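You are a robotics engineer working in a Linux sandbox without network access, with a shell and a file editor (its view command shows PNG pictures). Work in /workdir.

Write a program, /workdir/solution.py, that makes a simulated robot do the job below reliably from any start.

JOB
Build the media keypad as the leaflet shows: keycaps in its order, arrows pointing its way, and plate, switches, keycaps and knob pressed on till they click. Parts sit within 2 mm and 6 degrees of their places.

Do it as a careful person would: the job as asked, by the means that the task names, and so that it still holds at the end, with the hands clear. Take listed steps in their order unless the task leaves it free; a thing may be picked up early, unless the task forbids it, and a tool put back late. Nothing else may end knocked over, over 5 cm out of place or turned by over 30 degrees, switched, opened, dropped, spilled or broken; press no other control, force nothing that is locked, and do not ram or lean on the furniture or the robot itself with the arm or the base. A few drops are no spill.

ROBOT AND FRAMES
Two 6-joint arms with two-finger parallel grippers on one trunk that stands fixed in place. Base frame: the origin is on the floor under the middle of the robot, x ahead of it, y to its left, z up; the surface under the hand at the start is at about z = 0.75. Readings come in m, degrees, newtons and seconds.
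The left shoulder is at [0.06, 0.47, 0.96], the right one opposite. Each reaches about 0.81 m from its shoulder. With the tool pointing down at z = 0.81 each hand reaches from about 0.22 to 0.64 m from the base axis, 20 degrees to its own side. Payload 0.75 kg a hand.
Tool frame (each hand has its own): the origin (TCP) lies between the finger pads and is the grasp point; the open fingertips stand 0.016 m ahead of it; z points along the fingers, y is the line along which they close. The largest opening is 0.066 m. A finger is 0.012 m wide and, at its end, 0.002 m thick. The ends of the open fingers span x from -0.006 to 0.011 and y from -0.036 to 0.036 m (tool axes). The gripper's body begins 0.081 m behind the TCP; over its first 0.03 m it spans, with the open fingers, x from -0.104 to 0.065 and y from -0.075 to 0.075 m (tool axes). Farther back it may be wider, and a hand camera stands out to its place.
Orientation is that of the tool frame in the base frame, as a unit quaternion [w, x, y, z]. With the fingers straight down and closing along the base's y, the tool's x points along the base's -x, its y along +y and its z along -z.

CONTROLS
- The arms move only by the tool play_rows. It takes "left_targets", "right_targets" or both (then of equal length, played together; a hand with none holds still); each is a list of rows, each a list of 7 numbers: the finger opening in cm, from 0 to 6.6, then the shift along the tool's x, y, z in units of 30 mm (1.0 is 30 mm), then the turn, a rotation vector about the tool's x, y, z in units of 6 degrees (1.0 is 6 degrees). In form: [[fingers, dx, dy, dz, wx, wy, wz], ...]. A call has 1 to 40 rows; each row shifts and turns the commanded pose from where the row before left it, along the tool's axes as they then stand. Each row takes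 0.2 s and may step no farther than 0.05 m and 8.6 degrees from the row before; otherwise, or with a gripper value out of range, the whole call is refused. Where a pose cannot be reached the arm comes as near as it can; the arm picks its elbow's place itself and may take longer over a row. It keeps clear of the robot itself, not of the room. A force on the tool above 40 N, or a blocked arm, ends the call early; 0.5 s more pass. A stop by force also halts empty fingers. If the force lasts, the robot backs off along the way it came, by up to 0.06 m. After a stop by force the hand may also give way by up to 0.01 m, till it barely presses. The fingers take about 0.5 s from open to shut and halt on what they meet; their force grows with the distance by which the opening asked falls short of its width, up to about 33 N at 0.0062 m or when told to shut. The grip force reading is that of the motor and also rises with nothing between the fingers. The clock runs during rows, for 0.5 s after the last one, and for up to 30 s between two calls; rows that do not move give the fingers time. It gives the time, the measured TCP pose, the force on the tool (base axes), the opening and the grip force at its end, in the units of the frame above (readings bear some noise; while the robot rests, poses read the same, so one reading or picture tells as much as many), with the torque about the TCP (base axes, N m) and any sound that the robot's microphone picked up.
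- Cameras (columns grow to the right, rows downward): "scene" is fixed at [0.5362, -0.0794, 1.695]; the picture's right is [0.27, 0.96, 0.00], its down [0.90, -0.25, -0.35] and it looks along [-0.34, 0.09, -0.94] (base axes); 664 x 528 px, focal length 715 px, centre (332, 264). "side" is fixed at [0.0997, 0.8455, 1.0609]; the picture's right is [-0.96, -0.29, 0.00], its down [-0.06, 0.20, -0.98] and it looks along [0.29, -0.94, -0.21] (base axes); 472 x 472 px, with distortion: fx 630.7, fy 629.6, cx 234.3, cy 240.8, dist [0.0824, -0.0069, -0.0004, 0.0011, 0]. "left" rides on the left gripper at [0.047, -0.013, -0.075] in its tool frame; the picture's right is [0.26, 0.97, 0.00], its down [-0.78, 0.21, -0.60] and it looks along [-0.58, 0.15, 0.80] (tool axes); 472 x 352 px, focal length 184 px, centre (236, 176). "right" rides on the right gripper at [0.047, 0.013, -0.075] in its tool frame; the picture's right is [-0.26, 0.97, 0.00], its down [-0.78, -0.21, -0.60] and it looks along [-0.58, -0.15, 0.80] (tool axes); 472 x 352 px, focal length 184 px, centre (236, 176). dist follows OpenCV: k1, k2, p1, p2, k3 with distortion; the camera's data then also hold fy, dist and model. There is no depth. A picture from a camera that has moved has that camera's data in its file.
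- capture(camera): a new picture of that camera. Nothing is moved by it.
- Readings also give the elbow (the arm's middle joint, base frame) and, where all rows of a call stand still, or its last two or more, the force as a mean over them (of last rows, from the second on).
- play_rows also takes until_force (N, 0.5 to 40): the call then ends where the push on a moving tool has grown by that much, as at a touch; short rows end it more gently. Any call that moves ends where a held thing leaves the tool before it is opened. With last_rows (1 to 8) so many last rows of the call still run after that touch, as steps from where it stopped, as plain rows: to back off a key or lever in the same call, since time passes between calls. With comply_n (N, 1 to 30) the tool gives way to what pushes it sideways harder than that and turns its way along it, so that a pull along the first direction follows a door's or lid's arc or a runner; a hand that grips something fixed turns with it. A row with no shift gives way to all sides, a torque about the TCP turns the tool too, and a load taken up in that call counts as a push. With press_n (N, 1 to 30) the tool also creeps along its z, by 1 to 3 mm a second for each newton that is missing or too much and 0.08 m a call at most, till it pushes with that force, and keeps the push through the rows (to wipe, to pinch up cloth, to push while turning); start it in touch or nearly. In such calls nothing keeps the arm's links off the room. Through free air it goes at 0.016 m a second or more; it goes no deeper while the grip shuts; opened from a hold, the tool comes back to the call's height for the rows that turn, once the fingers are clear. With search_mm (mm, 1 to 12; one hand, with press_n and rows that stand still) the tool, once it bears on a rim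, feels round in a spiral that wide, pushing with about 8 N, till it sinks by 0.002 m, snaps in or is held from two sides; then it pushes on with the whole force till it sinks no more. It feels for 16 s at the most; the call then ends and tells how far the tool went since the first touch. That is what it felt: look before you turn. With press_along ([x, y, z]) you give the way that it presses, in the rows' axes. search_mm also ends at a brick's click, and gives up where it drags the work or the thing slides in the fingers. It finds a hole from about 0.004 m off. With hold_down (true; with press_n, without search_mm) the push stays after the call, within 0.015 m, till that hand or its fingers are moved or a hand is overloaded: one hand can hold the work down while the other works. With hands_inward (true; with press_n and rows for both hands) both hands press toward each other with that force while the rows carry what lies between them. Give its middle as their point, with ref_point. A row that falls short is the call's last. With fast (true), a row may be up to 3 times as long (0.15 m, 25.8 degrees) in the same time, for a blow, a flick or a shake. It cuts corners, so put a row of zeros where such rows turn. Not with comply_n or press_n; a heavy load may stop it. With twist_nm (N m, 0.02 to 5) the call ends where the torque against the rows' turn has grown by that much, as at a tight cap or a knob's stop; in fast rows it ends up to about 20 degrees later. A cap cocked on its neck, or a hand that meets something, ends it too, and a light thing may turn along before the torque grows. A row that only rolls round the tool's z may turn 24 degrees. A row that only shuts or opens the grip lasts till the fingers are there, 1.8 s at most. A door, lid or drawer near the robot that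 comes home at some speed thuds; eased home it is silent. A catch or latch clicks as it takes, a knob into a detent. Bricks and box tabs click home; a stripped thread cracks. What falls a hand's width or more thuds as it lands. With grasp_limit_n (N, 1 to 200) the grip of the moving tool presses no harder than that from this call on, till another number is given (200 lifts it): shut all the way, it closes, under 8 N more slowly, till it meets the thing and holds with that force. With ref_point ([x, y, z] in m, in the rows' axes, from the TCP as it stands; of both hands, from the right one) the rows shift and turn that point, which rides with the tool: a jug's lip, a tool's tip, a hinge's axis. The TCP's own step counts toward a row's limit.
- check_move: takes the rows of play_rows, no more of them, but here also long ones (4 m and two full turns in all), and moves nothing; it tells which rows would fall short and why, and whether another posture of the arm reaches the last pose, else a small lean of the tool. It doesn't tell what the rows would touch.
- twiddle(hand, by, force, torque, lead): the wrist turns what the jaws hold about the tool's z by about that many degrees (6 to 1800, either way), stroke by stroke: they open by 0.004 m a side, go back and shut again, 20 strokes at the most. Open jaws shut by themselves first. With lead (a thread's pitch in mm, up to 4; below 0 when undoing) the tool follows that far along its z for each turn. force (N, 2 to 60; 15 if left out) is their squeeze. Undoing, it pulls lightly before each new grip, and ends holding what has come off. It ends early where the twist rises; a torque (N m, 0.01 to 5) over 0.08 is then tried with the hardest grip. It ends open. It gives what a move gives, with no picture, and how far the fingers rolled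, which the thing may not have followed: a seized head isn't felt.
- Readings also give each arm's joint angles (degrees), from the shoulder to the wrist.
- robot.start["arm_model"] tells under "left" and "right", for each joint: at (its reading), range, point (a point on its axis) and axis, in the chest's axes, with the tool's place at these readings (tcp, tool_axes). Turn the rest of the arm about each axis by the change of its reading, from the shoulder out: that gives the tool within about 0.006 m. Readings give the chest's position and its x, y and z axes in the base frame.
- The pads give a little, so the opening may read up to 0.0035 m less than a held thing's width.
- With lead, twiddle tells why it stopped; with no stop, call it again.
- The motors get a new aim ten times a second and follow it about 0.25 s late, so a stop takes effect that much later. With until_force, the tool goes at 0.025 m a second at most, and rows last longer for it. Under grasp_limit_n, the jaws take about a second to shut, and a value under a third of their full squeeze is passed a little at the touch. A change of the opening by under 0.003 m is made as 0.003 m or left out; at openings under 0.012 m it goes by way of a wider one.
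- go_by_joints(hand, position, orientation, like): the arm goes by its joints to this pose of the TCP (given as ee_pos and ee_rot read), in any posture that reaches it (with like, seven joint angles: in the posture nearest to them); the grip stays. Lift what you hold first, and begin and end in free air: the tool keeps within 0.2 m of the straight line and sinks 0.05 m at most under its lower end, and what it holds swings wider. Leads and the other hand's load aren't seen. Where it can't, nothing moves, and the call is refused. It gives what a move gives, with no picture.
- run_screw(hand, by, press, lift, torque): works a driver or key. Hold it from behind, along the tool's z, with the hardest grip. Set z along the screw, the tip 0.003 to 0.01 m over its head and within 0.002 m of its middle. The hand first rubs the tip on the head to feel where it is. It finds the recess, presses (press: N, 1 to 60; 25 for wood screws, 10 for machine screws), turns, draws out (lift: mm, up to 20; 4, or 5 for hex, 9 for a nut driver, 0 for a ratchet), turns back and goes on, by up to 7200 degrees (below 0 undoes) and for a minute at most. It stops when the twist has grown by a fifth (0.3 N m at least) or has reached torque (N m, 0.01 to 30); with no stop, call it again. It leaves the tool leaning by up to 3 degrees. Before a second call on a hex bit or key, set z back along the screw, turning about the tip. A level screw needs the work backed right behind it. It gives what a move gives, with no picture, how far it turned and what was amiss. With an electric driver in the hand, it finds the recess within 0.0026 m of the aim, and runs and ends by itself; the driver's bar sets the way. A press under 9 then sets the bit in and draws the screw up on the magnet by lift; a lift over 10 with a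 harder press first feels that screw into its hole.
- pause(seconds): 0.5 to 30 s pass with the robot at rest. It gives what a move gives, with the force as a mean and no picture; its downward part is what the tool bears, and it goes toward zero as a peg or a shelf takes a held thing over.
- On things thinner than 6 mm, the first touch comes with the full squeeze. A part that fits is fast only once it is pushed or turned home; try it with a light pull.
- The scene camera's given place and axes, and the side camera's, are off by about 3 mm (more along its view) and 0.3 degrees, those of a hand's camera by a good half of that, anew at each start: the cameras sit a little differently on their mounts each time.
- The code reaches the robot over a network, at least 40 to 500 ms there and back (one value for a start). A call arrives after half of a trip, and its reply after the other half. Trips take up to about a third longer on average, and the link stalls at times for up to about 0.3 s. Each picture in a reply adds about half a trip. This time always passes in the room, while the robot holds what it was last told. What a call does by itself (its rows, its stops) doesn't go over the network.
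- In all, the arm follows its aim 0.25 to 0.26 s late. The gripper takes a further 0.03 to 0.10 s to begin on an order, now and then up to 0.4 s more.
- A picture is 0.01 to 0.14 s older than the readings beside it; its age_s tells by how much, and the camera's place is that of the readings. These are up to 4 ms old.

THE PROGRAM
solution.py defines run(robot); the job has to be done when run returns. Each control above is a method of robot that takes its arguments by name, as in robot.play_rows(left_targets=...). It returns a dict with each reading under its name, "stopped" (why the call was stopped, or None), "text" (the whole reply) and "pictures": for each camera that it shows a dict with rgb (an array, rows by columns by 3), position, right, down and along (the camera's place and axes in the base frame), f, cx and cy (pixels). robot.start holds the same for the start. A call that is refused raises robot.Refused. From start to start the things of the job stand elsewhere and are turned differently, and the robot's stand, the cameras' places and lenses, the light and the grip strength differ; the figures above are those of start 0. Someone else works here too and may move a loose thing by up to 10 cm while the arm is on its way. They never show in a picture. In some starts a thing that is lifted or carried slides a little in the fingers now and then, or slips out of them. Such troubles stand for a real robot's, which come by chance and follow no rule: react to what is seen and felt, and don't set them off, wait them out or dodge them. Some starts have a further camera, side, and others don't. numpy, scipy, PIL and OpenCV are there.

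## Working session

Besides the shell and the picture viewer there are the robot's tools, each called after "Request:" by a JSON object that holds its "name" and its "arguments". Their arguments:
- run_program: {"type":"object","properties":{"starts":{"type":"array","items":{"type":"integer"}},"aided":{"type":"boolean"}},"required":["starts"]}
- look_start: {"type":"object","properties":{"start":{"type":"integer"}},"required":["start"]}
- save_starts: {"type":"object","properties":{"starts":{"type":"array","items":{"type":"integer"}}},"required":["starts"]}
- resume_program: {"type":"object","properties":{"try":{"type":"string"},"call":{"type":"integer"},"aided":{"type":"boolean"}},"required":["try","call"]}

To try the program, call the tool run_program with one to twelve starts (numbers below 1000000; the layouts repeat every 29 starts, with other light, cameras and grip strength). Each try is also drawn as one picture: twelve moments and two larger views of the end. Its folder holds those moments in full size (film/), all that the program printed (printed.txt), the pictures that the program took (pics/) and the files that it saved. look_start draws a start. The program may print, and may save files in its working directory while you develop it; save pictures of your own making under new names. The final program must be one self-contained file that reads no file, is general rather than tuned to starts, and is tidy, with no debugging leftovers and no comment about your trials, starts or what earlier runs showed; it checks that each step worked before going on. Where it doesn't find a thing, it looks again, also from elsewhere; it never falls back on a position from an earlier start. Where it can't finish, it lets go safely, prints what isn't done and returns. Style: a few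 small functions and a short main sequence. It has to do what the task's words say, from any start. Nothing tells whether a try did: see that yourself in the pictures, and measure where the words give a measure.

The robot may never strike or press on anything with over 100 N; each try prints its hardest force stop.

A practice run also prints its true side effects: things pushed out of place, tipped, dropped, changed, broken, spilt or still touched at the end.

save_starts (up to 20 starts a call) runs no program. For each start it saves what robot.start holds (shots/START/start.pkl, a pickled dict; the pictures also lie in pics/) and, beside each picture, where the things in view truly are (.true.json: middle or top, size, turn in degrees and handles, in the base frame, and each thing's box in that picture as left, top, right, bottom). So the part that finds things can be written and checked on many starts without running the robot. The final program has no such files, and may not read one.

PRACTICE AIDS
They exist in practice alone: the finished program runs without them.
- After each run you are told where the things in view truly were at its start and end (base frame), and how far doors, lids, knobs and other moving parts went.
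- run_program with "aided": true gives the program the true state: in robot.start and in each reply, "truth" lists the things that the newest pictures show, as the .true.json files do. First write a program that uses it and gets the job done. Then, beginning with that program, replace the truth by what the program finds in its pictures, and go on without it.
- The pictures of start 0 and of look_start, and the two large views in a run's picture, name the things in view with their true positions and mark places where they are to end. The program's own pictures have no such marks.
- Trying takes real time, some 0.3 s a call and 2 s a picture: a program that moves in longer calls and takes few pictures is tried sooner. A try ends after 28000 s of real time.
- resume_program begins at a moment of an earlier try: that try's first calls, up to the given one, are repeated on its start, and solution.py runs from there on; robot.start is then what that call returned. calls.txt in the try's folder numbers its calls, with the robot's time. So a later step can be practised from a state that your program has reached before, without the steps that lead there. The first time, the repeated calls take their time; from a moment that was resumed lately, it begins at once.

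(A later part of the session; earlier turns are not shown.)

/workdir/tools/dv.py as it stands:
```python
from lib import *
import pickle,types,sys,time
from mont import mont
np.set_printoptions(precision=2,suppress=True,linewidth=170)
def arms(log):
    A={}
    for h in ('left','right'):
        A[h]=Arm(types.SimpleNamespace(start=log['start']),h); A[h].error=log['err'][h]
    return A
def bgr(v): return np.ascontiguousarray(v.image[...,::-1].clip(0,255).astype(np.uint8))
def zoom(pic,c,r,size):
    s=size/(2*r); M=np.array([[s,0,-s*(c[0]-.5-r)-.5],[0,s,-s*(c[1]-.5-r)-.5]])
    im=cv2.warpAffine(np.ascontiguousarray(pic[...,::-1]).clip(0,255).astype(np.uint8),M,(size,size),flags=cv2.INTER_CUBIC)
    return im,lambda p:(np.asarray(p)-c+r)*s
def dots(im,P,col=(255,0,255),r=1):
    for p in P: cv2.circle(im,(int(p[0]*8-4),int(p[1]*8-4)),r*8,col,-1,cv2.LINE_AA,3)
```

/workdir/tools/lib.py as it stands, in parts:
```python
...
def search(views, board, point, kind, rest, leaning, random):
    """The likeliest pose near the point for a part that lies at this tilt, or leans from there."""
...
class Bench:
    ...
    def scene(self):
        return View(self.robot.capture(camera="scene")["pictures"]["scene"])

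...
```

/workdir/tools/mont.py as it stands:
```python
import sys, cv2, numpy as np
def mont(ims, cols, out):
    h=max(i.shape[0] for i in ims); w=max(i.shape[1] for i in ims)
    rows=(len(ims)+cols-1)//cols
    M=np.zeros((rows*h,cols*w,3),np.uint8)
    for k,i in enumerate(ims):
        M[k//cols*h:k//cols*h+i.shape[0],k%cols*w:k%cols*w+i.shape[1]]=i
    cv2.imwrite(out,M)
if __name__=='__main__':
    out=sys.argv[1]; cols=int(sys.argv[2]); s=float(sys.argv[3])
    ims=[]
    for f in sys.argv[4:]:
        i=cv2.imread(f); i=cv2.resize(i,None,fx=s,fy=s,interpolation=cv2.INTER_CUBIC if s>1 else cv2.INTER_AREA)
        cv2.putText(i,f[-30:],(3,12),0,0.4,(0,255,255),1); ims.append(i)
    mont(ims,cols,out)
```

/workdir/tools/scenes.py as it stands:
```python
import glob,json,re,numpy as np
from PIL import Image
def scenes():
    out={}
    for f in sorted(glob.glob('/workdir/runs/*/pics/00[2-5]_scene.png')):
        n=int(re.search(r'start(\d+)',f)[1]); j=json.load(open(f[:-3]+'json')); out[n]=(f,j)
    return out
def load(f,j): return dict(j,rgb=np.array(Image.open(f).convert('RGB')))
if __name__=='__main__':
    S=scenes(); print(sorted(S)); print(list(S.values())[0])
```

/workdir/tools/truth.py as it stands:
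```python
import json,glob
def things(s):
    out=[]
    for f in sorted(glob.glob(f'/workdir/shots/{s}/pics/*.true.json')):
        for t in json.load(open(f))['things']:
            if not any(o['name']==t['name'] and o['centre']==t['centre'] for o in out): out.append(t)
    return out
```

```bash
cd /workdir && ls runs | tail -12; head -70 runs/045_start62/out.txt; cat tools/t_big.py; cat tools/pics.py
```

```text
044_start6
044_start9
045_start58
045_start59
045_start61
045_start62
045_start64
045_start66
045_start67
045_start69
045_start71
045_start73
 > get_ready #0 t0 
  > calibrate #6 t12 right 
  > calibrate #30 t40 left 
 > fit_circuit_board #50 t60 
  > put_on_pins #50 t60  circuit board 19.200
   > take_big #50 t60  case
    > measure_big #50 t60  case
     measure_big pic1 q0.19 [-1.1 1.1 -0.0 -0.0 -0.0 1.1]
     measure_big pic1 q0.19 [1.1 -1.1 -0.0 0.0 0.0 1.1]
     TROUBLE the case is no longer where it was
 > recover #53 t64 
  > free_hands #53 t64 
  > find_big #55 t67  case
  > survey #66 t84 
  < [ 374. -239.]yel [374. -57.]gre [471. -79.]bla [ 388. -180.]bla [ 453. -105.]bla [ 433. -134.]bla [ 315. -186.]whi [494. -63.]bla [294. -61.]whi [361.  21.]whi [426. -70.]bla [536. 278.]whi [ 414. -246.]bla [ 452. -245.]whi
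 > fit_circuit_board #70 t92 
  > put_on_pins #70 t92  circuit board 19.200
   > take_big #70 t92  case
    > measure_big #70 t92  case
     measure_big pic5 q0.27 [-0.5 2.6 -0.1 -0.0 -0.0 -0.2]
     measure_big pic5 q0.27 [-2.1 -2.5 -0.0 0.0 0.1 -0.2]
     TROUBLE the case is no longer where it was
 > recover #74 t99 
  > free_hands #74 t99 
  > find_big #76 t102  case
  > survey #87 t118 
  < [ 374. -239.]yel [374. -57.]gre [470. -81.]bla [ 390. -178.]bla [ 456. -105.]bla [ 434. -134.]bla [ 315. -186.]whi [496. -63.]bla [495. -50.]bla [361.  21.]whi [294. -61.]whi [536. 278.]whi [423. -82.]bla [ 416. -246.]bla [ 451. -245.]whi
 > fit_circuit_board #91 t126 
  > put_on_pins #91 t126  circuit board 19.200
   > take_big #91 t126  case
    > measure_big #91 t126  case
     measure_big pic9 q0.26 [-0.8 1.7 -0.0 0.0 0.0 -0.4]
     measure_big pic9 q0.25 [-0.5 -1.6 -0.4 -0.0 -0.1 -0.5]
     TROUBLE the case is no longer where it was
 > recover #95 t133 
  > free_hands #95 t133 
  > find_big #97 t136  case
  > survey #108 t152 
  < [ 374. -239.]yel [374. -57.]gre [470. -79.]bla [ 391. -177.]bla [ 456. -104.]bla [ 436. -131.]bla [ 315. -186.]whi [494. -54.]bla [361.  21.]whi [427. -70.]bla [295. -61.]whi [536. 278.]whi [ 416. -246.]bla [ 451. -245.]whi [517. 143.]bla [450. 230.]gre
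 > fit_circuit_board #112 t160 
  > put_on_pins #112 t160  circuit board 19.200
   > take_big #112 t160  case
    > measure_big #112 t160  case
     measure_big pic13 q0.13 [-0.5 5.6 -0.2 -0.0 -0.1 0.8]
     measure_big pic13 q0.13 [0.5 -5.7 -0.2 0.0 0.1 0.8]
     TROUBLE the case is no longer where it was
 > recover #116 t166 
  > free_hands #116 t166 
  > find_big #118 t169  case
  > survey #129 t186 
  < [ 374. -239.]yel [374. -57.]gre [471. -80.]bla [ 390. -180.]bla [ 454. -105.]bla [ 434. -131.]bla [ 315. -186.]whi [496. -63.]bla [294. -61.]whi [361.  21.]whi [536. 278.]whi [427. -75.]bla [421. -94.]bla [ 416. -257.]bla [ 452. -245.]whi [518. 144.]bla [342.  -9.]whi
 > fit_circuit_board #133 t193 
  > put_on_pins #133 t193  circuit board 19.200
   > take_big #133 t193  case
    > measure_big #133 t193  case
     measure_big pic17 q0.23 [-1.3 2.0 -0.0 -0.0 0.0 0.7]
     measure_big pic17 q0.23 [1.3 -2.0 -0.0 0.0 -0.0 0.7]
     TROUBLE the case is no longer where it was
 > recover #137 t200 
  > free_hands #137 t200 
  > find_big #139 t203  case
  > survey #150 t219 
  < [ 374. -239.]yel [374. -57.]gre [470. -79.]bla [ 388. -180.]bla [ 453. -107.]bla [ 431. -135.]bla [ 315. -186.]whi [494. -63.]bla [294. -61.]whi [361.  20.]whi [534. 277.]whi [426. -70.]bla [419. -93.]bla [ 415. -257.]bla [ 449. -243.]whi [516. 144.]bla [450. 230.]gre
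 > fit_circuit_board #154 t227 
  > put_on_pins #154 t227  circuit board 19.200
   > take_big #154 t227  case
    TROUBLE the left hand cannot get at the case
 > free_hands #154 t227 
 end #162 t235 cpu 29 pics 21
from dv import *
from truth import things
from multiprocessing import Pool
from scenes import *
S=scenes()
def one(n):
    v=View(load(*S[n])); B,q=find_board(v); T=things(n%29)+things(n%29+29); out='%d q%.2f'%(n,q); t0=time.process_time()
    for name,E,h in (('circuit',CIRCUIT_EDGES,8),('switch plate',PLATE_EDGES,8),('case',CASE_EDGES,0)):
        t=[x for x in T if name in x['name']][0]; F=sorted(spot_long_part(v,B,E,h),key=lambda f:-f[1])
        good=lambda p:gap(p[:3,3],t['centre'])<.008 and abs(wrap(yaw_of(p)-t['yaw']*DEG,np.pi))<.06
        right=lambda p:good(p) and abs(wrap(yaw_of(p)-t['yaw']*DEG))<.06
        others=[x['centre'] for x in T if x['name']!=t['name'] and any(k in x['name'] for k in ('circuit','switch plate','case'))]
        far=lambda p:min(gap(p[:3,3],o) for o in others)>.03
        m=lambda f:max([q for p,q in F if f(p)],default=0)
        out+=' | %s right %.2f flip %.2f wrong %.2f far %.2f'%(name[:4],m(right),m(lambda p:good(p) and not right(p)),m(lambda p:not good(p)),m(lambda p:not good(p) and far(p)))
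    return out+' %.1fs'%(time.process_time()-t0)
for l in Pool(2).imap(one,[int(a) for a in sys.argv[1:]] or sorted(S)): print(l)
from dv import *
import glob
# run tags scale cols [crop radius]
d=sorted(glob.glob(f'/workdir/runs/{sys.argv[1]}*'),key=len)[0]
P=pickle.load(open(d+'/pics.pkl','rb')); tags=sys.argv[2].split(','); ims=[]; k=float(sys.argv[3])
for i,(tag,pic,C,T,w,truth,fits,side) in enumerate(P):
    if tag in tags or str(i) in tags or tags==['all'] or any('-' in t and int(t.split('-')[0])<=i<=int(t.split('-')[1]) for t in tags):
        im=255*(pic['rgb']/255.)**.8; v=View(pic,C)
        if len(sys.argv)>5:
            c=v.project(fits[0][2][:3,3] if fits and np.ptp(fits[0][0][:,0])<.05 else carry(T,[0.005,0,.035])); r=int(sys.argv[5]); im,f=zoom(im,c,r,int(2*r*k))
        else: im=cv2.resize(im[...,::-1].astype(np.uint8),None,fx=k,fy=k,interpolation=cv2.INTER_CUBIC); f=lambda p:p*k
        for e,g,p in fits: dots(im,f(seen_edges(v,e,inv(C)@p)[1]),(255,0,255),1)
        cv2.putText(im,f'{i} {tag} {side[0]}',(3,14),0,.45,(0,255,255),1); ims.append(im)
mont(ims,int(sys.argv[4]),'/workdir/tmp/a.png')
```

```bash
cd /workdir/tools && cat dv.py truth.py scenes.py; python3 pics.py 045_start62 0,1,2,3 1.2 2
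```

```text
from lib import *
import pickle,types,sys,time
from mont import mont
np.set_printoptions(precision=2,suppress=True,linewidth=170)
def arms(log):
    A={}
    for h in ('left','right'):
        A[h]=Arm(types.SimpleNamespace(start=log['start']),h); A[h].error=log['err'][h]
    return A
def bgr(v): return np.ascontiguousarray(v.image[...,::-1].clip(0,255).astype(np.uint8))
def zoom(pic,c,r,size):
    s=size/(2*r); M=np.array([[s,0,-s*(c[0]-.5-r)-.5],[0,s,-s*(c[1]-.5-r)-.5]])
    im=cv2.warpAffine(np.ascontiguousarray(pic[...,::-1]).clip(0,255).astype(np.uint8),M,(size,size),flags=cv2.INTER_CUBIC)
    return im,lambda p:(np.asarray(p)-c+r)*s
def dots(im,P,col=(255,0,255),r=1):
    for p in P: cv2.circle(im,(int(p[0]*8-4),int(p[1]*8-4)),r*8,col,-1,cv2.LINE_AA,3)
import json,glob
def things(s):
    out=[]
    for f in sorted(glob.glob(f'/workdir/shots/{s}/pics/*.true.json')):
        for t in json.load(open(f))['things']:
            if not any(o['name']==t['name'] and o['centre']==t['centre'] for o in out): out.append(t)
    return out
import glob,json,re,numpy as np
from PIL import Image
def scenes():
    out={}
    for f in sorted(glob.glob('/workdir/runs/*/pics/00[2-5]_scene.png')):
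        n=int(re.search(r'start(\d+)',f)[1]); j=json.load(open(f[:-3]+'json')); out[n]=(f,j)
    return out
def load(f,j): return dict(j,rgb=np.array(Image.open(f).convert('RGB')))
if __name__=='__main__':
    S=scenes(); print(sorted(S)); print(list(S.values())[0])
```

View /workdir/tmp/a.png

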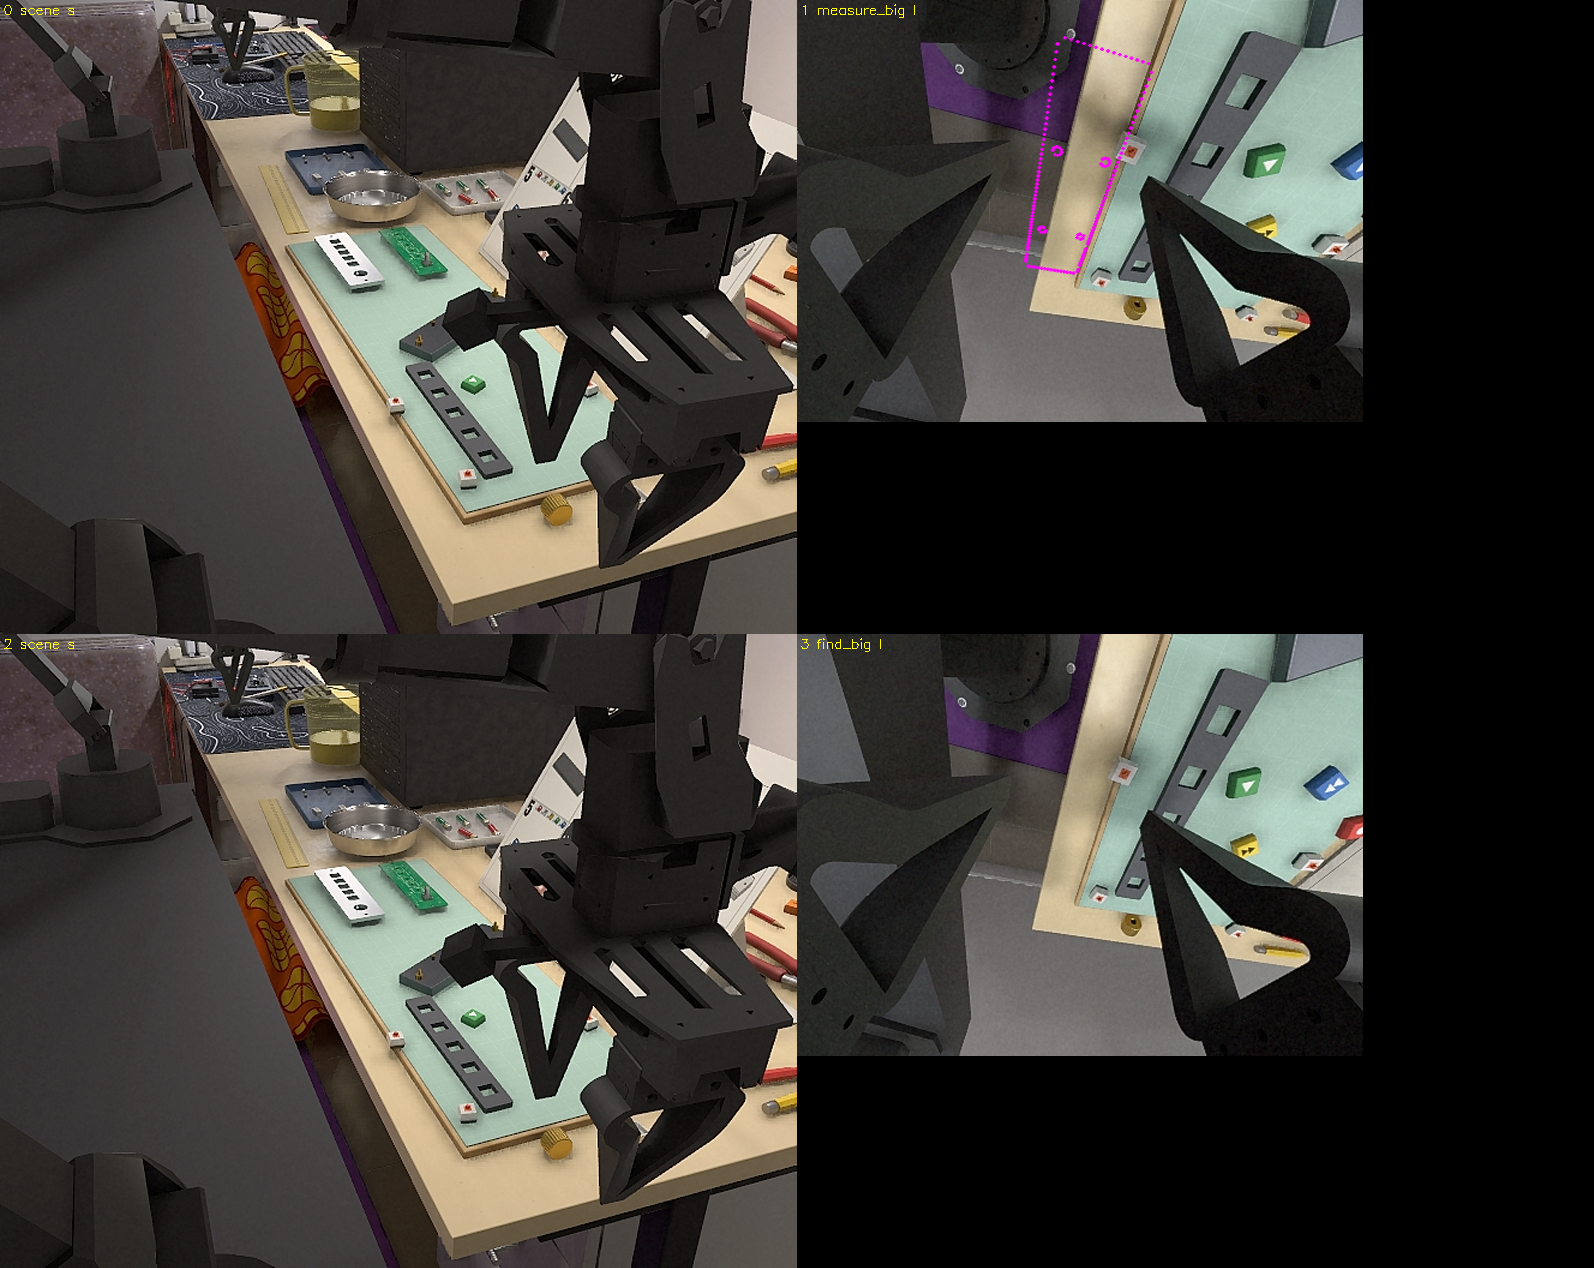

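```bash
cd /workdir/tools && cat t_park.py lib.py; cat > /tmp/c.py <<'E'
import glob,json,re,numpy as np
out={}
for f in sorted(glob.glob('/workdir/runs/*/pics/00*_scene.json'))+sorted(glob.glob('/workdir/shots/*/pics/*scene.json')):
    n=int(re.search(r'(?:start|shots/)(\d+)',f)[1]); j=json.load(open(f)); out[n]=j
for n in sorted(out): print(n,np.round(out[n]['position'],2),np.round(out[n]['along'],2),round(out[n]['f']))
E
python3 /tmp/c.py
```

```text
from dv import *
import glob
for n in range(40):
    st=pickle.load(open(f'/workdir/shots/{n}/start.pkl','rb')); r=types.SimpleNamespace(start=st); out='%d %s'%(n,np.round(st['pictures']['scene']['position'],2))
    for h in ('left','right'):
        a=Arm(r,h); p=parking(a); q=a.joints_for(p); out+=' %s %d'%(h,round(q[0]/DEG))
        assert a.reaches(p)
    print(out,end=' | ' if n%3<2 else '\n')
import itertools
from contextlib import suppress
from dataclasses import dataclass, replace

import cv2
import numpy as np
from scipy.spatial.transform import Rotation

cv2.setNumThreads(1)

MM = 0.001
DEG = np.pi / 180
X, Y, Z = np.eye(3)
MAT_Z = 0.761
TABLE_Z = 0.750


class Trouble(Exception):
    """A step did not work."""


class Stopped(Trouble):
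    """The robot ended a move early."""


class Declined(Trouble):
    """The robot did not begin a move."""


class Missing(Trouble):
    """A part is nowhere on the table."""


# ---------------------------------------------------------------- geometry

def unit(v):
    return v / (np.linalg.norm(v, axis=-1, keepdims=True) + 1e-12)


def turn(vector):
    """The 4x4 rotation (or a stack of them) for a rotation vector."""
    vector = np.asarray(vector, float)
    pose = np.tile(np.eye(4), vector.shape[:-1] + (1, 1))
    pose[..., :3, :3] = Rotation.from_rotvec(vector.reshape(-1, 3)).as_matrix().reshape(vector.shape + (3,))
    return pose


def shift(vector):
    vector = np.asarray(vector, float)
    pose = np.tile(np.eye(4), vector.shape[:-1] + (1, 1))
    pose[..., :3, 3] = vector
    return pose


def about(axis, angle):
    return turn(np.multiply.outer(angle, axis))


QUARTER_TURNS = about(Z, np.arange(4) * np.pi / 2)
HALF_TURNS = QUARTER_TURNS[::2]


def flat(x, y, z, yaw):
    return shift([x, y, z]) @ about(Z, yaw)


def nudge(six):
    return shift(six[:3]) @ turn(six[3:])


def moved_to(pose, point):
    pose = np.array(pose)
    pose[..., :3, 3] = point
    return pose


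def raised(pose, height):
    return shift(height * MM * Z) @ pose


def backed(pose, distance):
    return pose @ shift(-distance * MM * Z)


inv = np.linalg.inv


def rotate(pose, vectors):
    return vectors @ np.swapaxes(pose[..., :3, :3], -1, -2)


def carry(pose, points):
    points = np.asarray(points, float)
    return rotate(pose, points) + (pose[..., None, :3, 3] if points.ndim > 1 else pose[..., :3, 3])


def rotation_vector(pose):
    return Rotation.from_matrix(pose[..., :3, :3]).as_rotvec()


def yaw_of(pose):
    return np.arctan2(pose[1, 0], pose[0, 0])


def tilt_of(pose):
    return np.arccos(np.clip(pose[..., 2, 2], -1, 1))


def wrap(angle, period=2 * np.pi):
    return (angle + period / 2) % period - period / 2


def gap(a, b):
    """Distance in the plane of the table."""
    return np.linalg.norm(np.asarray(a)[..., :2] - np.asarray(b)[..., :2], axis=-1)


def pointing_down(point, yaw, lean=0.0):
    """A tool pose; it leans about the line along which the fingers close."""
    return shift(point) @ about(Z, yaw) @ about(Y, np.pi + np.asarray(lean))


# ---------------------------------------------------------------- shapes (sizes in mm)

def oblong(length, width=None, x=0.0, y=0.0):
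    return np.array([[-1, -1], [1, -1], [1, 1], [-1, 1]]) * [length / 2, (width or length) / 2] + [x, y]


def disc(diameter, x=0.0, y=0.0, corners=20):
    angles = np.arange(corners) * 2 * np.pi / corners
    return diameter / 2 * np.c_[np.cos(angles), np.sin(angles)] + [x, y]


def at_height(outline, z):
    return np.c_[outline, np.full(len(outline), z)] * MM


def edge(a, b, spacing, normal=Z, other=None, smooth=False):
    """Rows of point, direction, the normals of both faces, and whether it shows only as a contour."""
    count = max(1, round(np.linalg.norm(b - a) / (spacing * MM)))
    points = a + np.outer((np.arange(count) + 1) / (count + 1), b - a)
    rest = np.r_[unit(b - a), normal, normal if other is None else other, smooth]
    return np.c_[points, np.tile(rest, (count, 1))]


def rim(outline, z, spacing=3, normal=Z):
    corners = at_height(outline, z)
    return np.vstack([edge(a, b, spacing, normal) for a, b in zip(corners, np.roll(corners, -1, 0))])


def solid(lower, z0, upper, z1, spacing=3, smooth=False):
    """The edges of a convex body between two outlines."""
    low, high = at_height(lower, z0), at_height(upper, z1)
    faces = unit(np.cross(np.roll(low, -1, 0) - low, high - low))
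    return np.vstack([rows for i in range(len(low)) for rows in (
        edge(low[i - 1], low[i], spacing, faces[i - 1], -Z), edge(high[i - 1], high[i], spacing, faces[i - 1], Z),
        edge(low[i], high[i], spacing, faces[i - 1], faces[i], smooth))])


def finger_edges(side):
    """The outline of one open fingertip, as the hand camera sees it."""
    ends = np.array([(15.5, 50.4, -20), (8.3, 34.8, 15.7), (8.3, 33, 15.7), (-1.5, 33, 15.7), (-14.1, 36.4, -20)])
    ends = ends * [1, side, 1] * MM
    return np.vstack([edge(ends[i], ends[i + 1], spacing, -Z) for i, spacing in ((0, 3), (2, 1.5), (3, 3))])


def spots_along(outline):
    """Places for a keycap that stands on its side against this outline, with x toward it."""
    for a, b in zip(outline, np.roll(outline, -1, 0)):
        count, inward = int(np.linalg.norm(b - a) / 26), np.arctan2(*(b - a)[::-1]) + np.pi / 2
        for i in range(count):
            yield flat(*(a + (b - a) * (i + 0.5) / count) * MM, 8.5 * MM, inward) @ shift(-4.5 * MM * X)


FINGER_EDGES = np.vstack([finger_edges(-1), finger_edges(1)])
MAT_EDGES = rim(oblong(582, 202), 0, 6)
RACK = oblong(190, 28, 165, -55)
STANDS = [oblong(5.4, 34, x, y) for x, y in ((-257, -45), (-133, -45), (-245, 45), (-145, 45))]
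WALL_SPOTS = np.array([spot for outline in [RACK] + STANDS for spot in spots_along(outline)])
RACK_EDGES = np.vstack([rim(RACK, 6.2, 5)] + [rim(oblong(14.6, x=165 + 36 * i, y=-55), 6.2, 4) for i in range(-2, 3)])
KEY_X, KNOB_X = -16 + 19.05 * np.arange(-2, 3), 52
PIN_HOLES = [disc(4.3, x, corners=8) for x in (-73, 73)]
CASE_RIM = rim(oblong(159.5, 45.5), 13.4)
CASE_EDGES = np.vstack([CASE_RIM] + [rim(disc(5.3, x, y, 10), 19.2) for x in (-30, 30) for y in (-14, 14)])
CIRCUIT_EDGES = np.vstack([rim(outline, 1.6) for outline in [oblong(154.3, 40.2)] + PIN_HOLES]
                          + [rim(oblong(*size, x), 1.6, 2) for x in KEY_X for size in ((3.2, 2.6), (12.7, 12.7), (15.3, 15.3))]
                          + [solid(oblong(12, x=KNOB_X), 1.6, oblong(12, x=KNOB_X), 8, 2)])
PLATE_EDGES = np.vstack([rim(outline, 5, 2.5) for outline in [oblong(160.3, 46.3), disc(17.8, KNOB_X)] + PIN_HOLES
                         + [oblong(14.05, x=x) for x in KEY_X]])

# Colours as (log red/green, log blue/green), measured from neutral grey.
MINT, WOOD, PLYWOOD = np.array([[-0.2, -0.06], [0.09, -0.24], [0.26, -0.42]])
HUES = dict(blue=(-0.45, 0.5), green=(-0.62, -0.5), yellow=(0.2, -0.95), red=(0.9, -0.05), orange=(0.68, -0.34))
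PAINTS = list(HUES) + ["white", "black", "ground"]


def within(outline, points):
    sides, offsets = np.roll(outline, -1, 0) - outline, points[:, None, :2] - outline
    return (sides[:, 0] * offsets[..., 1] >= sides[:, 1] * offsets[..., 0]).all(1)


def face(outline, z, up, paint, marks=(), spacing=1.0):
    """Rows of point, normal times area and paint for a level face that bears marks (outline, paint)."""
    grid = np.stack(np.meshgrid(*[np.arange(-11.5, 12) * spacing] * 2), -1).reshape(-1, 2)
    grid = grid[within(outline, grid)]
    paints = np.full(len(grid), PAINTS.index(paint))
    for shape, ink in marks:
        paints[within(shape, grid)] = PAINTS.index(ink)
    return np.c_[at_height(grid, z), np.tile(up * Z * spacing ** 2, (len(grid), 1)), paints]


def walls(lower, z0, upper, z1, paint):
    """Rows like those of `face`, for the walls between two outlines."""
    low, high, rows = at_height(lower, z0), at_height(upper, z1), []
    for i in range(len(low)):
        along, up = (low[i] - low[i - 1] + high[i] - high[i - 1]) / 2 / MM, (high[i] - low[i]) / MM
        counts = [int(np.linalg.norm(side) / 1.3) + 1 for side in (along, up)]
        for u, v in itertools.product(*[(np.arange(count) + 0.5) / count for count in counts]):
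            point = (1 - v) * (u * low[i] + (1 - u) * low[i - 1]) + v * (u * high[i] + (1 - u) * high[i - 1])
            rows.append([*point, *np.cross(along, up) / np.prod(counts), PAINTS.index(paint)])
    return np.array(rows)


def arrow(back, tip, half):
    return np.array([[back, -half], [tip, 0], [back, half]])[::1 if tip > back else -1]


@dataclass(eq=False)
class Kind:
    """A kind of small part. Its frame lies in the middle of its underside, with x toward the knob's end."""
    name: str
    edges: np.ndarray
    skin: np.ndarray
    marked: np.ndarray      # the face that bears its mark
    aliases: np.ndarray     # the turns of it that only the mark tells apart
    corners: np.ndarray
    width: float
    middle: float           # the height of its middle
    rests: tuple            # the tilts at which it lies still
    turns: int              # in how many ways it fits its place
    hold: float             # the height of the fingertips on it when it is fitted
    entry: float            # how far above its seat it meets the keypad
    seat: float             # the height of its seat over the underside of the case
    top: float              # the height of the face on which it may be pressed


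PROPPED = 100               # the tilt of a keycap that stands on its side, which it does only against a wall


def keycap(colour, ink, symbol, turns):
    body = oblong(18.1), 0, oblong(15.6), 9
    top = face(body[2], 9, 1, colour, [(mark, ink) for mark in symbol])
    edges = [solid(*body, 1.5), rim(oblong(16), 0, 2.5, -Z), rim(disc(5.5, corners=8), 1, 1, -Z)]
    return Kind(colour + " keycap", np.vstack(edges + [rim(mark, 9, 1.5) for mark in symbol]),
                np.vstack([walls(*body, colour), face(body[0], 0, -1, colour), top]), top, QUARTER_TURNS[:4 // turns],
                np.vstack([at_height(*body[:2]), at_height(*body[2:])]), width=18, middle=4.5, rests=(0, PROPPED, 180),
                turns=turns, hold=2, entry=4.5, seat=31.1, top=9)


def key_switch():
    base, lid, stem = (oblong(12.6), 0, oblong(14.6), 5), (oblong(15.6), 5.2, oblong(13.2), 11.7), (oblong(4), 11.7, oblong(4), 15)
    top = face(lid[2], 11.7, 1, "white", [(oblong(6.2), "orange")])
    edges = [solid(*lid, 1.5), rim(oblong(6.2), 11.8, 1.5), rim(base[0], 0, 1.5, -Z)]
    skin = [walls(*base, "black"), face(base[0], 0, -1, "black"), walls(*lid, "white"), walls(*stem, "orange"), top]
    corners = [at_height(*level) for level in (base[:2], lid[:2], lid[2:], (disc(4.2, corners=4), 15))]
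    return Kind("switch", np.vstack(edges), np.vstack(skin), top, QUARTER_TURNS[:1], np.vstack(corners), width=15.6, middle=7,
                rests=(0, 73, 104, 146), turns=4, hold=7.8, entry=5, seat=20.6, top=12)


def knob():
    body = disc(22), 0, disc(22.1), 15.7
    underside = face(body[0], 0, -1, "yellow", [(disc(6.5), "black")], 1.5)
    skin = [walls(*body, "yellow"), face(body[2], 15.7, 1, "yellow", spacing=1.5), underside]
    return Kind("knob", np.vstack([solid(*body, 1.8, True), rim(disc(6.5, corners=10), 0, 1, -Z)]), np.vstack(skin), underside,
                np.array([np.eye(4), shift(15.7 * MM * Z) @ about(Y, np.pi)]),
                np.vstack([at_height(*body[:2]), at_height(*body[2:])]), width=22, middle=8, rests=(0, 90, 180),
                turns=24, hold=4, entry=12, seat=26.6, top=15.7)


SWITCH, KNOB = key_switch(), knob()
KEYCAPS = [keycap("blue", "white", [arrow(5.2, 0, 4.3), arrow(0, -5.2, 4.3)], 1),
           keycap("green", "white", [arrow(-3.5, 4.7, 4.6)], 1),
           keycap("yellow", "black", [arrow(-5.2, 0, 4.3), arrow(0, 5.2, 4.3)], 1),
           keycap("white", "black", [oblong(7.2)], 4),
           keycap("red", "white", [disc(8)], 4)]
KINDS = [SWITCH, *KEYCAPS, KNOB]


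# ---------------------------------------------------------------- pictures

def camera_pose(picture):
    axes = np.array([picture["right"], picture["down"], picture["along"]]).T
    return shift(picture["position"]) @ turn(Rotation.from_matrix(axes).as_rotvec())


class View:
    """A picture with its camera's pose; convex bodies in `blockers` (camera frame) hide parts of it."""

    def __init__(self, picture, pose=None, blockers=()):
        self.pose = camera_pose(picture) if pose is None else pose
        self.focal, self.centre = picture["f"], np.array([picture["cx"], picture["cy"]])
        self.image = cv2.GaussianBlur(picture["rgb"].astype(np.float32), (0, 0), 0.6)
        self.open = np.zeros(self.image.shape[:2], np.float32)
        self.open[3:-3, 3:-3] = 1
        for corners in blockers:
            self.hide(corners)

    def hide(self, corners):
        hull = cv2.convexHull(self.pixels(corners).clip(-9000, 9000).astype(np.int32))
        cv2.fillConvexPoly(self.open, hull, 0)
        cv2.polylines(self.open, [hull], True, 0, 3)

    def pixels(self, points):
        return self.centre + self.focal * points[..., :2] / np.maximum(points[..., 2:], 4 * MM)

    def project(self, points):
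        return self.pixels(carry(inv(self.pose), points))

    def hits(self, pixels, z):
        """Where the rays through these pixels meet the level z."""
        rays = rotate(self.pose, np.insert((pixels - self.centre) / self.focal, 2, 1, axis=-1))
        return self.pose[:3, 3] + rays * (z - self.pose[2, 3]) / np.minimum(rays[..., 2:], -0.01)


def sample(image, pixels):
    grid = pixels.reshape(-1, pixels.shape[-2], 2).astype(np.float32) - 0.5
    parts = [cv2.remap(image, grid[i:i + 30000], None, cv2.INTER_LINEAR) for i in range(0, len(grid), 30000)]
    return np.concatenate(parts).reshape(pixels.shape[:-1] + image.shape[2:])


def any_contrast(change):
    return np.linalg.norm(change, axis=-1)


def onto_mat(change):
    return 3 * np.maximum(change @ [1, -1, 0], 0)


def seen_edges(view, edges, placed):
    """The edge points that face the camera and are not hidden, with their pixels and normals."""
    points = carry(placed, edges[:, :3])
    one, other = [(rotate(placed, edges[:, i:i + 3]) * unit(points)).sum(1) < -0.02 for i in (6, 9)]
    pixels = view.pixels(points)
    along = unit(view.pixels(points + 0.1 * MM * rotate(placed, edges[:, 3:6])) - pixels)
    keep = np.where(edges[:, 12] > 0, one ^ other, one | other) & (sample(view.open, pixels) > 0.99)
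    keep = np.flatnonzero(keep)[np.unique(pixels[keep] // 2.5 @ [1, 1000], return_index=True)[1]]
    return edges[keep, :3], pixels[keep], along[keep] @ [[0, 1], [-1, 0]]


def clearness(change, level):
    return np.tanh(5 * change / (level.mean(-1) + 20))


def nearest_edges(view, pixels, normals, reach, contrast):
    """How far along each normal the picture has an edge, and how clear (0 to 1) that edge is."""
    steps = np.arange(-reach - 1, reach + 1.01, 0.5)
    line = pixels[:, None] + steps[:, None] * normals[:, None]
    side = 0.7 * (normals @ [[0, 1], [-1, 0]])[:, None]
< truncated lines 367-1444 >
    guesses = guesses[carry(guesses, part.corners)[..., 2].min(1) > TABLE_Z + 5 * MM]
    view = look_along(bench, part, np.eye(4), 50)
    fits = [refine([view], part.edges, guess @ half_turn, (2, 2, 2, 5, 2, 1.5)) for guess in guesses for half_turn in HALF_TURNS]
    part.pose, _ = max(fits, key=lambda fit: fit[1])
    part.lost = False


def lay_down(bench, part, place, entry=6):
    """Lays the held long part on the place, trying again a little aside where it catches."""
    arm = bench.left
    travel(arm, raised(place @ inv(arm.held), 25), bench.relief(without=part))
    for aside in ASIDE:
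        arm.slide(raised(place @ inv(arm.held), entry + 7))
        arm.check_hold()
        pose, _ = locate(arm.look(), part.edges, arm.pose @ arm.held, (2.5, 1, 1.5, 1, 2, 1))
        arm.held = inv(arm.pose) @ pose
        goal = place @ shift([*aside, 0]) @ inv(arm.held)
        if lower(arm, goal, entry)[2] < entry / 2 + 0.5:
            break
    arm.release()
    part.pose, part.lost = place, False
    arm.slide(raised(goal, 35))


def take_big(bench, part, places, base=None):
    """Lifts a long part for the handiest of these places, which lie on the part `base` if one is given; gives that place."""
    arm, frame = bench.left, lambda: base.pose if base else np.eye(4)
    grasps = np.concatenate([HALF_TURNS @ gripping(part.hold, x=x) for x in (0, -15, 15, -30, 30)])
    costs = effort(arm, raised(part.pose @ grasps, 5), bench.relief(without=part), 60 * MM).clip(0, 99) + abs(grasps[:, 0, 3]) / 0.01
    costs = costs + strain(arm, part.pose @ grasps) + strain(arm, frame() @ places[:, None] @ grasps)
    if costs.min() == np.inf:
        raise Trouble(f"the left hand cannot get at the {part.name}")
    place, grasp = np.unravel_index(np.argmin(costs), costs.shape)
    place, grasp = places[place], grasps[grasp]
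    if base:
        measure_big(bench, base, base.pose @ place @ grasp)
    measure_big(bench, part, part.pose @ grasp)
    goal = part.pose @ grasp
    arm.slide(backed(goal, 16))
    arm.settle(backed(goal, 10), goal[:3, 2], MM)
    arm.slide(goal, 3 * MM)
    part.lost = True
    arm.take(part, part.pose)
    arm.slide(raised(arm.pose, 40))
    return frame() @ place


def draw_keypad_near(bench):
    """Moves the keypad if the left hand could not work well on all of it."""
    keypad, far = bench.keypad, lambda poses: gap(carry(poses, at_height(oblong(110, 1), 0)), bench.left.shoulder).max(-1)
    if far(keypad.pose) > 0.56:
        x, y, yaw = np.mgrid[-200:100:8, -70:71:8, 0:180:15].reshape(3, -1)
        places = bench.board @ shift(np.c_[x, y, 0 * x] * MM) @ about(Z, yaw * DEG)
        body = carry(places, at_height(np.vstack([along_outline(oblong(160, y), 8) for y in (1, 24, 46)]), 1))
        room = bench.relief(without=keypad).room(body) - 99 * (off_board(bench.board, body).max(1) > 0)
        cost = np.maximum(far(places) - 0.52, 0) / 0.005 + 16 * np.exp(-room / 3) + gap(places[:, :3, 3], keypad.pose[:3, 3]) / 0.05
        if room[np.argmin(cost)] >= 2:
            lay_down(bench, keypad, take_big(bench, keypad, places[np.argmin(cost)] @ HALF_TURNS))


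def tip_off(bench):
    """Tilts the keypad over the mat and turns it round, so that whatever lies loose on it slides off."""
    arm, keypad = bench.left, bench.keypad
    place = take_big(bench, keypad, keypad.pose[None])
    spots = carry(bench.board, at_height(np.c_[-200:151:25] * [1, 0], 125))
    q = arm.joints_for(shift(spots)[:, None] @ about(Z, YAWS * DEG) @ pointing_down(0 * Z, 0, 70 * DEG))
    sweeps = np.linspace(q * [1, 1, 1, 1, 1, 0] - 150 * DEG * np.eye(6)[5], q * [1, 1, 1, 1, 1, 0] + 150 * DEG * np.eye(6)[5], 9)
    relief, points = bench.relief(without=keypad), np.vstack([hand_points(arm.width), carry(arm.held, keypad.corners)])
    room = relief.room(carry(raised(arm.true_pose(sweeps), -10), points)).min(0)
    slack = np.minimum(q - LOWEST, HIGHEST - q)[..., :5].min(-1)
    apart = gap(spots[:, None], carry(place, keypad.corners)).min(1, keepdims=True)
    worth = np.where((room >= 5) & (slack > 0), np.minimum(apart, 0.12) + np.minimum(slack, 15 * DEG) / 20, -np.inf)
    if worth.max() > 0:
        sweep = sweeps[:, *np.unravel_index(np.argmax(worth), worth.shape)]
        travel(arm, raised(shift(arm.true_pose(sweep[4])[:3, 3] - arm.pose[:3, 3]) @ arm.pose, -50), relief)
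        travel(arm, arm.true_pose(sweep[4]), relief)
        arm.play(arm.aim_for(sweep[[0, -1, 4]]))
    lay_down(bench, keypad, place)
    keypad.littered = False
    bench.survey()


def put_on_pins(bench, part, turns, height):
    """Takes the part from its stands, where it goes back first if it fell, and lays it over the case's pins."""
    if abs(carry(inv(part.home) @ part.pose, part.corners)[:, 2]).max() > 4 * MM or gap(part.pose[:3, 3], part.home[:3, 3]) > 20 * MM:
        lay_down(bench, part, take_big(bench, part, part.home @ HALF_TURNS))
    draw_keypad_near(bench)
    place = take_big(bench, part, raised(turns, height), bench.keypad)
    lay_down(bench, part, place, PIN_TOP - height)
    measure_big(bench, part, bench.left.pose)
    ends = at_height(oblong(146, 1), 0)
    if np.linalg.norm((carry(part.pose, ends) - carry(place, ends)) * [1, 1, 0.9], axis=1).max() > 3.5 * MM:
        raise Trouble(f"the {part.name} does not lie on its pins")


# ---------------------------------------------------------------- building the keypad

def push_till_click(arm, most):
    """Pushes down harder and harder till it clicks, with up to about `most` newtons."""
    rest, clicks = arm.joints, arm.clicks
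    with suppress(Stopped):
        for force in range(14, most + 1, 6):
            if arm.clicks == clicks:
                arm.push(rest, force, 3)
    arm.push(rest, 0)


def hover(arm, top, width):
    """Holds the fingertips, this far apart, over a spot; gives the tool's pose at which they touch it."""
    poses = top @ HALF_TURNS @ gripping(0)
    goal = poses[np.argmin(abs(arm.joints_for(poses) - arm.joints).max(1))]
    arm.slide(raised(goal, 14))
    arm.set_grip(width * MM)
    return goal


def press_on(arm, top, width):
    """Presses on this spot with the fingertips till it clicks."""
    goal, clicks = hover(arm, top, width), arm.clicks
    arm.settle(raised(goal, 7), -Z)
    arm.slide(goal, 2 * MM)
    if arm.clicks == clicks:
        push_till_click(arm, 56)
    arm.slide(raised(goal, 20))


def lifted(edges, height, x=0):
    return edges + np.pad([x * MM, 0, height * MM], (0, 10))


def fit_circuit_board(bench):
    put_on_pins(bench, bench.circuit, HALF_TURNS, CIRCUIT_SEAT)
    keypad = bench.keypad
    keypad.name, keypad.pose = "keypad", raised(bench.circuit.pose, -CIRCUIT_SEAT)
    keypad.edges = np.vstack([lifted(CIRCUIT_EDGES, CIRCUIT_SEAT), CASE_RIM])
    keypad.blocks += [(outline, top + CIRCUIT_SEAT) for outline, top in bench.circuit.blocks]
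    bench.big.remove(bench.circuit)


def fit_plate(bench):
    clicks = bench.left.clicks
    put_on_pins(bench, bench.plate, HALF_TURNS[:1], PLATE_REST)
    press_on(bench.left, raised(bench.plate.pose, 5), 28)
    if bench.left.clicks == clicks:
        raise Trouble("the plate did not click")
    keypad = bench.keypad
    keypad.pose, keypad.edges = raised(bench.plate.pose, -PLATE_REST), lifted(PLATE_EDGES, PLATE_SEAT)
    keypad.blocks.append((oblong(160, 46), PLATE_SEAT + 5))
    bench.big.remove(bench.plate)


def line_up(bench, seat, goal):
    """Holds the part over its seat and looks at both; gives a better goal for the tool."""
    arm, keypad = bench.left, bench.keypad
    arm.slide(raised(goal, arm.part.entry + 6))
    view = arm.look()
    measure_held(arm, view)
    view.hide(carry(inv(arm.true_mount()) @ arm.held, arm.part.corners))
    pose, quality = locate(view, keypad.edges, keypad.pose, (2, 2, 0.5, 0.4, 0.4, 1), keypad.pose @ seat)
    if quality < 0.25:
        keypad.lost = True
        raise Trouble("the keypad is no longer where it was")
    keypad.pose = pose
    for tool in seated_tools(bench, seat):
        if tool[:3, 0] @ goal[:3, 0] > 0.8:
            return tool
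    raise Trouble(f"the {arm.part.name} has turned in the fingers")


def insert(bench, seat, goal):
    """Pushes the held part into its seat till it clicks, trying again a little aside where it catches."""
    arm, keypad, kind, at_first = bench.left, bench.keypad, bench.left.part, bench.left.clicks
    travel(arm, raised(goal, kind.entry + 20), bench.relief(without=keypad))
    for aside in ASIDE:
        goal, clicks = line_up(bench, seat, goal), arm.clicks
        *beside, above = lower(arm, shift(rotate(keypad.pose, np.r_[aside, 0])) @ goal, kind.entry)
        if above < 3 and np.hypot(*beside) < 2 or arm.clicks > clicks:
            break
    else:
        raise Trouble(f"the {kind.name} would not go in")
    if arm.clicks == clicks:
        push_till_click(arm, 32)
    arm.release()
    arm.slide(raised(goal, 22))
    if arm.clicks == clicks:
        press_on(arm, raised(keypad.pose @ seat, kind.top), kind.width - 10)
    if arm.clicks == at_first:
        raise Trouble(f"the {kind.name} did not click")


def put_right(bench, kind, seat):
    """Clears the keypad of loose parts. If one has stayed in the seat, presses it home; tells whether one has."""
    arm, keypad = bench.left, bench.keypad
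    tip_off(bench)
    measure_big(bench, keypad, keypad.pose @ gripping(0))
    top = raised(keypad.pose @ seat, kind.top)
    goal, clicks = hover(arm, top, kind.width - 10), arm.clicks
    height = lower(arm, raised(goal, -5.5), 10)[2] - 5.5
    if height < -4:
        arm.slide(raised(goal, 20))
        return False
    press_on(arm, top, kind.width - 10)
    if arm.clicks == clicks and height > 1.5:
        raise Trouble(f"something sticks in the seat of the {kind.name}")
    return True


def fit_small(bench, kind, x):
    keypad, seat = bench.keypad, shift(np.array([x, 0, kind.seat]) * MM)
    try:
        draw_keypad_near(bench)
        if not (keypad.littered and put_right(bench, kind, seat)):
            insert(bench, seat, fetch(bench, kind, seat))
    except Trouble as trouble:
        above = min(gap(arm.pose[:3, 3], carry(keypad.pose, keypad.corners)).min() for arm in bench.arms) < 45 * MM
        keypad.littered |= isinstance(trouble, Missing) or above and not keypad.lost
        raise
    own = lifted(kind.edges, kind.seat, x)
    covered = (abs(keypad.edges[:, :2] / MM - [x, 0]) < kind.width / 2 + 0.5).all(1)
    keypad.edges = np.vstack([keypad.edges[~covered], own[own[:, 2] > (PLATE_SEAT + 5.1) * MM]])
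    keypad.blocks.append((oblong(kind.width, x=x), kind.seat + kind.corners[:, 2].max() / MM))


# ---------------------------------------------------------------- the whole job

def free_hands(bench):
    """Lifts both hands clear and puts down what they hold."""
    for arm in bench.arms:
        if arm.part and not arm.holds():
            arm.release()
        arm.slide(raised(arm.pose, 30))
        if isinstance(arm.part, Big):
            lay_down(bench, arm.part, arm.part.pose)
        elif arm.part:
            set_down(bench, arm)


def recover(bench):
    free_hands(bench)
    for part in bench.big:
        if part.lost:
            find_big(bench, part)
    bench.survey()


def attempt(bench, step, arguments, tries=6):
    """Does the step; after any trouble it frees the hands, looks at everything anew and tries again."""
    for tried in range(1, tries + 1):
        try:
            if tried > 1 and step is not Bench.get_ready:
                recover(bench)
            return step(bench, *arguments)
        except Trouble:
            if tried == tries:
                raise


def run(robot):
    bench = Bench(robot)
    steps = [("finding the parts", Bench.get_ready), ("the circuit board", fit_circuit_board), ("the plate", fit_plate)]
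    steps += [(f"switch {number}", fit_small, SWITCH, x) for number, x in enumerate(KEY_X, 1)]
    steps += [(f"the {kind.name}", fit_small, kind, x) for kind, x in zip(KEYCAPS + [KNOB], [*KEY_X, KNOB_X])]
    for done, (_, step, *arguments) in enumerate(steps):
        try:
            attempt(bench, step, arguments)
        except Trouble as trouble:
            print(f"Stopped, as {trouble}. Not done:", ", ".join(name for name, *_ in steps[done:]))
            if not done:
                return
            with suppress(Trouble):
                free_hands(bench)
            break
    with suppress(Trouble):
        bench.park(*bench.arms)
0 [ 0.54 -0.08  1.7 ] [-0.34  0.09 -0.94] 715
1 [ 0.07 -0.04  1.72] [ 0.21  0.03 -0.98] 668
2 [0.21 0.12 1.77] [ 0.14 -0.04 -0.99] 712
3 [0.19 0.23 1.79] [ 0.08 -0.14 -0.99] 678
4 [ 0.46 -0.13  1.74] [-0.11  0.15 -0.98] 660
5 [0.19 0.09 1.77] [ 0.23 -0.01 -0.97] 725
6 [0.09 0.02 1.75] [ 0.16 -0.   -0.99] 666
7 [0.62 0.13 1.72] [-0.26 -0.13 -0.96] 725
8 [-0.08 -0.37  1.48] [ 0.39  0.59 -0.71] 680
9 [ 0.05 -0.23  1.71] [ 0.26  0.28 -0.92] 696
10 [-0.04  0.3   1.69] [ 0.32 -0.1  -0.94] 655
11 [-0.04  0.17  1.69] [ 0.37 -0.13 -0.92] 725
12 [ 0.62 -0.02  1.68] [-0.31  0.14 -0.94] 725
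13 [0.36 0.02 1.76] [-0.11  0.02 -0.99] 617
14 [-0.07  0.24  1.69] [ 0.37 -0.1  -0.92] 725
15 [-0.1  -0.34  1.42] [ 0.49  0.57 -0.65] 725
16 [-0.04 -0.04  1.72] [ 0.28  0.12 -0.95] 725
17 [0.08 0.09 1.75] [ 0.31 -0.09 -0.95] 725
18 [-0.04 -0.04  1.71] [ 0.33  0.14 -0.94] 695
19 [0.51 0.15 1.73] [-0.26 -0.04 -0.96] 664
20 [0.16 0.03 1.78] [ 0.23  0.1  -0.97] 641
21 [0.67 0.08 1.71] [-0.34 -0.13 -0.93] 681
22 [0.14 0.69 1.46] [ 0.18 -0.67 -0.72] 656
23 [ 0.26 -0.06  1.8 ] [-0.03  0.07 -1.  ] 725
24 [0.17 0.11 1.74] [ 0.18 -0.13 -0.98] 674
25 [ 0.07 -0.04  1.74] [ 0.26  0.03 -0.96] 725
26 [0.71 0.28 1.7 ] [-0.31 -0.13 -0.94] 707
27 [0.01 0.15 1.75] [ 0.3  -0.12 -0.95] 725
28 [0.07 0.29 1.73] [ 0.32 -0.12 -0.94] 714
29 [ 0.72 -0.06  1.59] [-0.54  0.1  -0.83] 691
30 [ 0.37 -0.01  1.73] [-0.16  0.01 -0.99] 699
31 [0.5  0.06 1.75] [-0.17  0.03 -0.98] 721
32 [0.04 0.24 1.77] [ 0.28 -0.17 -0.95] 703
33 [0.03 0.14 1.74] [ 0.35 -0.12 -0.93] 716
34 [0.16 0.18 1.75] [ 0.31 -0.18 -0.93] 725
35 [0.05 0.08 1.74] [ 0.24 -0.05 -0.97] 716
36 [0.63 0.11 1.72] [-0.28 -0.11 -0.96] 725
37 [0.09 0.17 1.73] [ 0.18 -0.1  -0.98] 685
38 [ 0.17 -0.06  1.76] [ 0.1   0.06 -0.99] 725
39 [0.33 0.2  1.74] [-0.14  0.   -0.99] 653
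41 [0.09 0.2  1.7 ] [ 0.35 -0.15 -0.92] 725
42 [-0.01  0.09  1.71] [ 0.35 -0.04 -0.94] 725
49 [0.38 0.32 1.8 ] [-0.02 -0.14 -0.99] 725
51 [0.39 0.04 1.74] [-0.13  0.01 -0.99] 633
53 [ 0.46 -0.08  1.74] [-0.16  0.11 -0.98] 644
55 [0.5  0.16 1.75] [-0.11  0.02 -0.99] 717
58 [ 0.12 -0.1   1.75] [ 0.09 -0.   -1.  ] 592
59 [ 0.35 -0.02  1.74] [-0.13  0.02 -0.99] 679
61 [0.   0.11 1.76] [ 0.25  0.03 -0.97] 725
62 [ 0.07 -0.71  1.24] [ 0.28  0.83 -0.48] 711
64 [ 0.45 -0.02  1.73] [-0.2   0.09 -0.98] 654
66 [0.07 0.15 1.73] [ 0.22 -0.07 -0.97] 720
67 [0.04 0.05 1.75] [ 0.23 -0.03 -0.97] 725
69 [0.03 0.13 1.72] [ 0.27 -0.05 -0.96] 719
71 [0.03 0.01 1.72] [ 0.3   0.04 -0.95] 702
73 [-0.03  0.13  1.68] [ 0.39  0.02 -0.92] 706
```

Request:
{"name": "save_starts", "arguments": {"starts": [200,201,202,203,204,205,206,207,208,209,210,211,212,213,214,215,216,217,218,219]}}

```text
shots/200: start.pkl, pics/000_scene.true.json, pics/000_right.true.json, pics/000_left.true.json, pics/000_side.true.json
shots/201: start.pkl, pics/000_scene.true.json, pics/000_right.true.json, pics/000_left.true.json, pics/000_side.true.json
shots/202: start.pkl, pics/000_scene.true.json, pics/000_right.true.json, pics/000_left.true.json, pics/000_side.true.json
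shots/203: start.pkl, pics/000_scene.true.json, pics/000_right.true.json, pics/000_left.true.json, pics/000_side.true.json
shots/204: start.pkl, pics/000_scene.true.json, pics/000_right.true.json, pics/000_left.true.json, pics/000_side.true.json
shots/205: start.pkl, pics/000_scene.true.json, pics/000_right.true.json, pics/000_left.true.json, pics/000_side.true.json
shots/206: start.pkl, pics/000_scene.true.json, pics/000_right.true.json, pics/000_left.true.json, pics/000_side.true.json
shots/207: start.pkl, pics/000_scene.true.json, pics/000_right.true.json, pics/000_left.true.json, pics/000_side.true.json
shots/208: start.pkl, pics/000_scene.true.json, pics/000_right.true.json, pics/000_left.true.json, pics/000_side.true.json
shots/209: start.pkl, pics/000_scene.true.json, pics/000_right.true.json, pics/000_left.true.json, pics/000_side.true.json
shots/210: start.pkl, pics/000_scene.true.json, pics/000_right.true.json, pics/000_left.true.json, pics/000_side.true.json
shots/211: start.pkl, pics/000_scene.true.json, pics/000_right.true.json, pics/000_left.true.json, pics/000_side.true.json
shots/212: start.pkl, pics/000_scene.true.json, pics/000_right.true.json, pics/000_left.true.json, pics/000_side.true.json
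shots/213: start.pkl, pics/000_scene.true.json, pics/000_right.true.json, pics/000_left.true.json, pics/000_side.true.json
shots/214: start.pkl, pics/000_scene.true.json, pics/000_right.true.json, pics/000_left.true.json, pics/000_side.true.json
shots/215: start.pkl, pics/000_scene.true.json, pics/000_right.true.json, pics/000_left.true.json, pics/000_side.true.json
shots/216: start.pkl, pics/000_scene.true.json, pics/000_right.true.json, pics/000_left.true.json, pics/000_side.true.json
shots/217: start.pkl, pics/000_scene.true.json, pics/000_right.true.json, pics/000_left.true.json, pics/000_side.true.json
shots/218: start.pkl, pics/000_scene.true.json, pics/000_right.true.json, pics/000_left.true.json, pics/000_side.true.json
shots/219: start.pkl, pics/000_scene.true.json, pics/000_right.true.json, pics/000_left.true.json, pics/000_side.true.json
```

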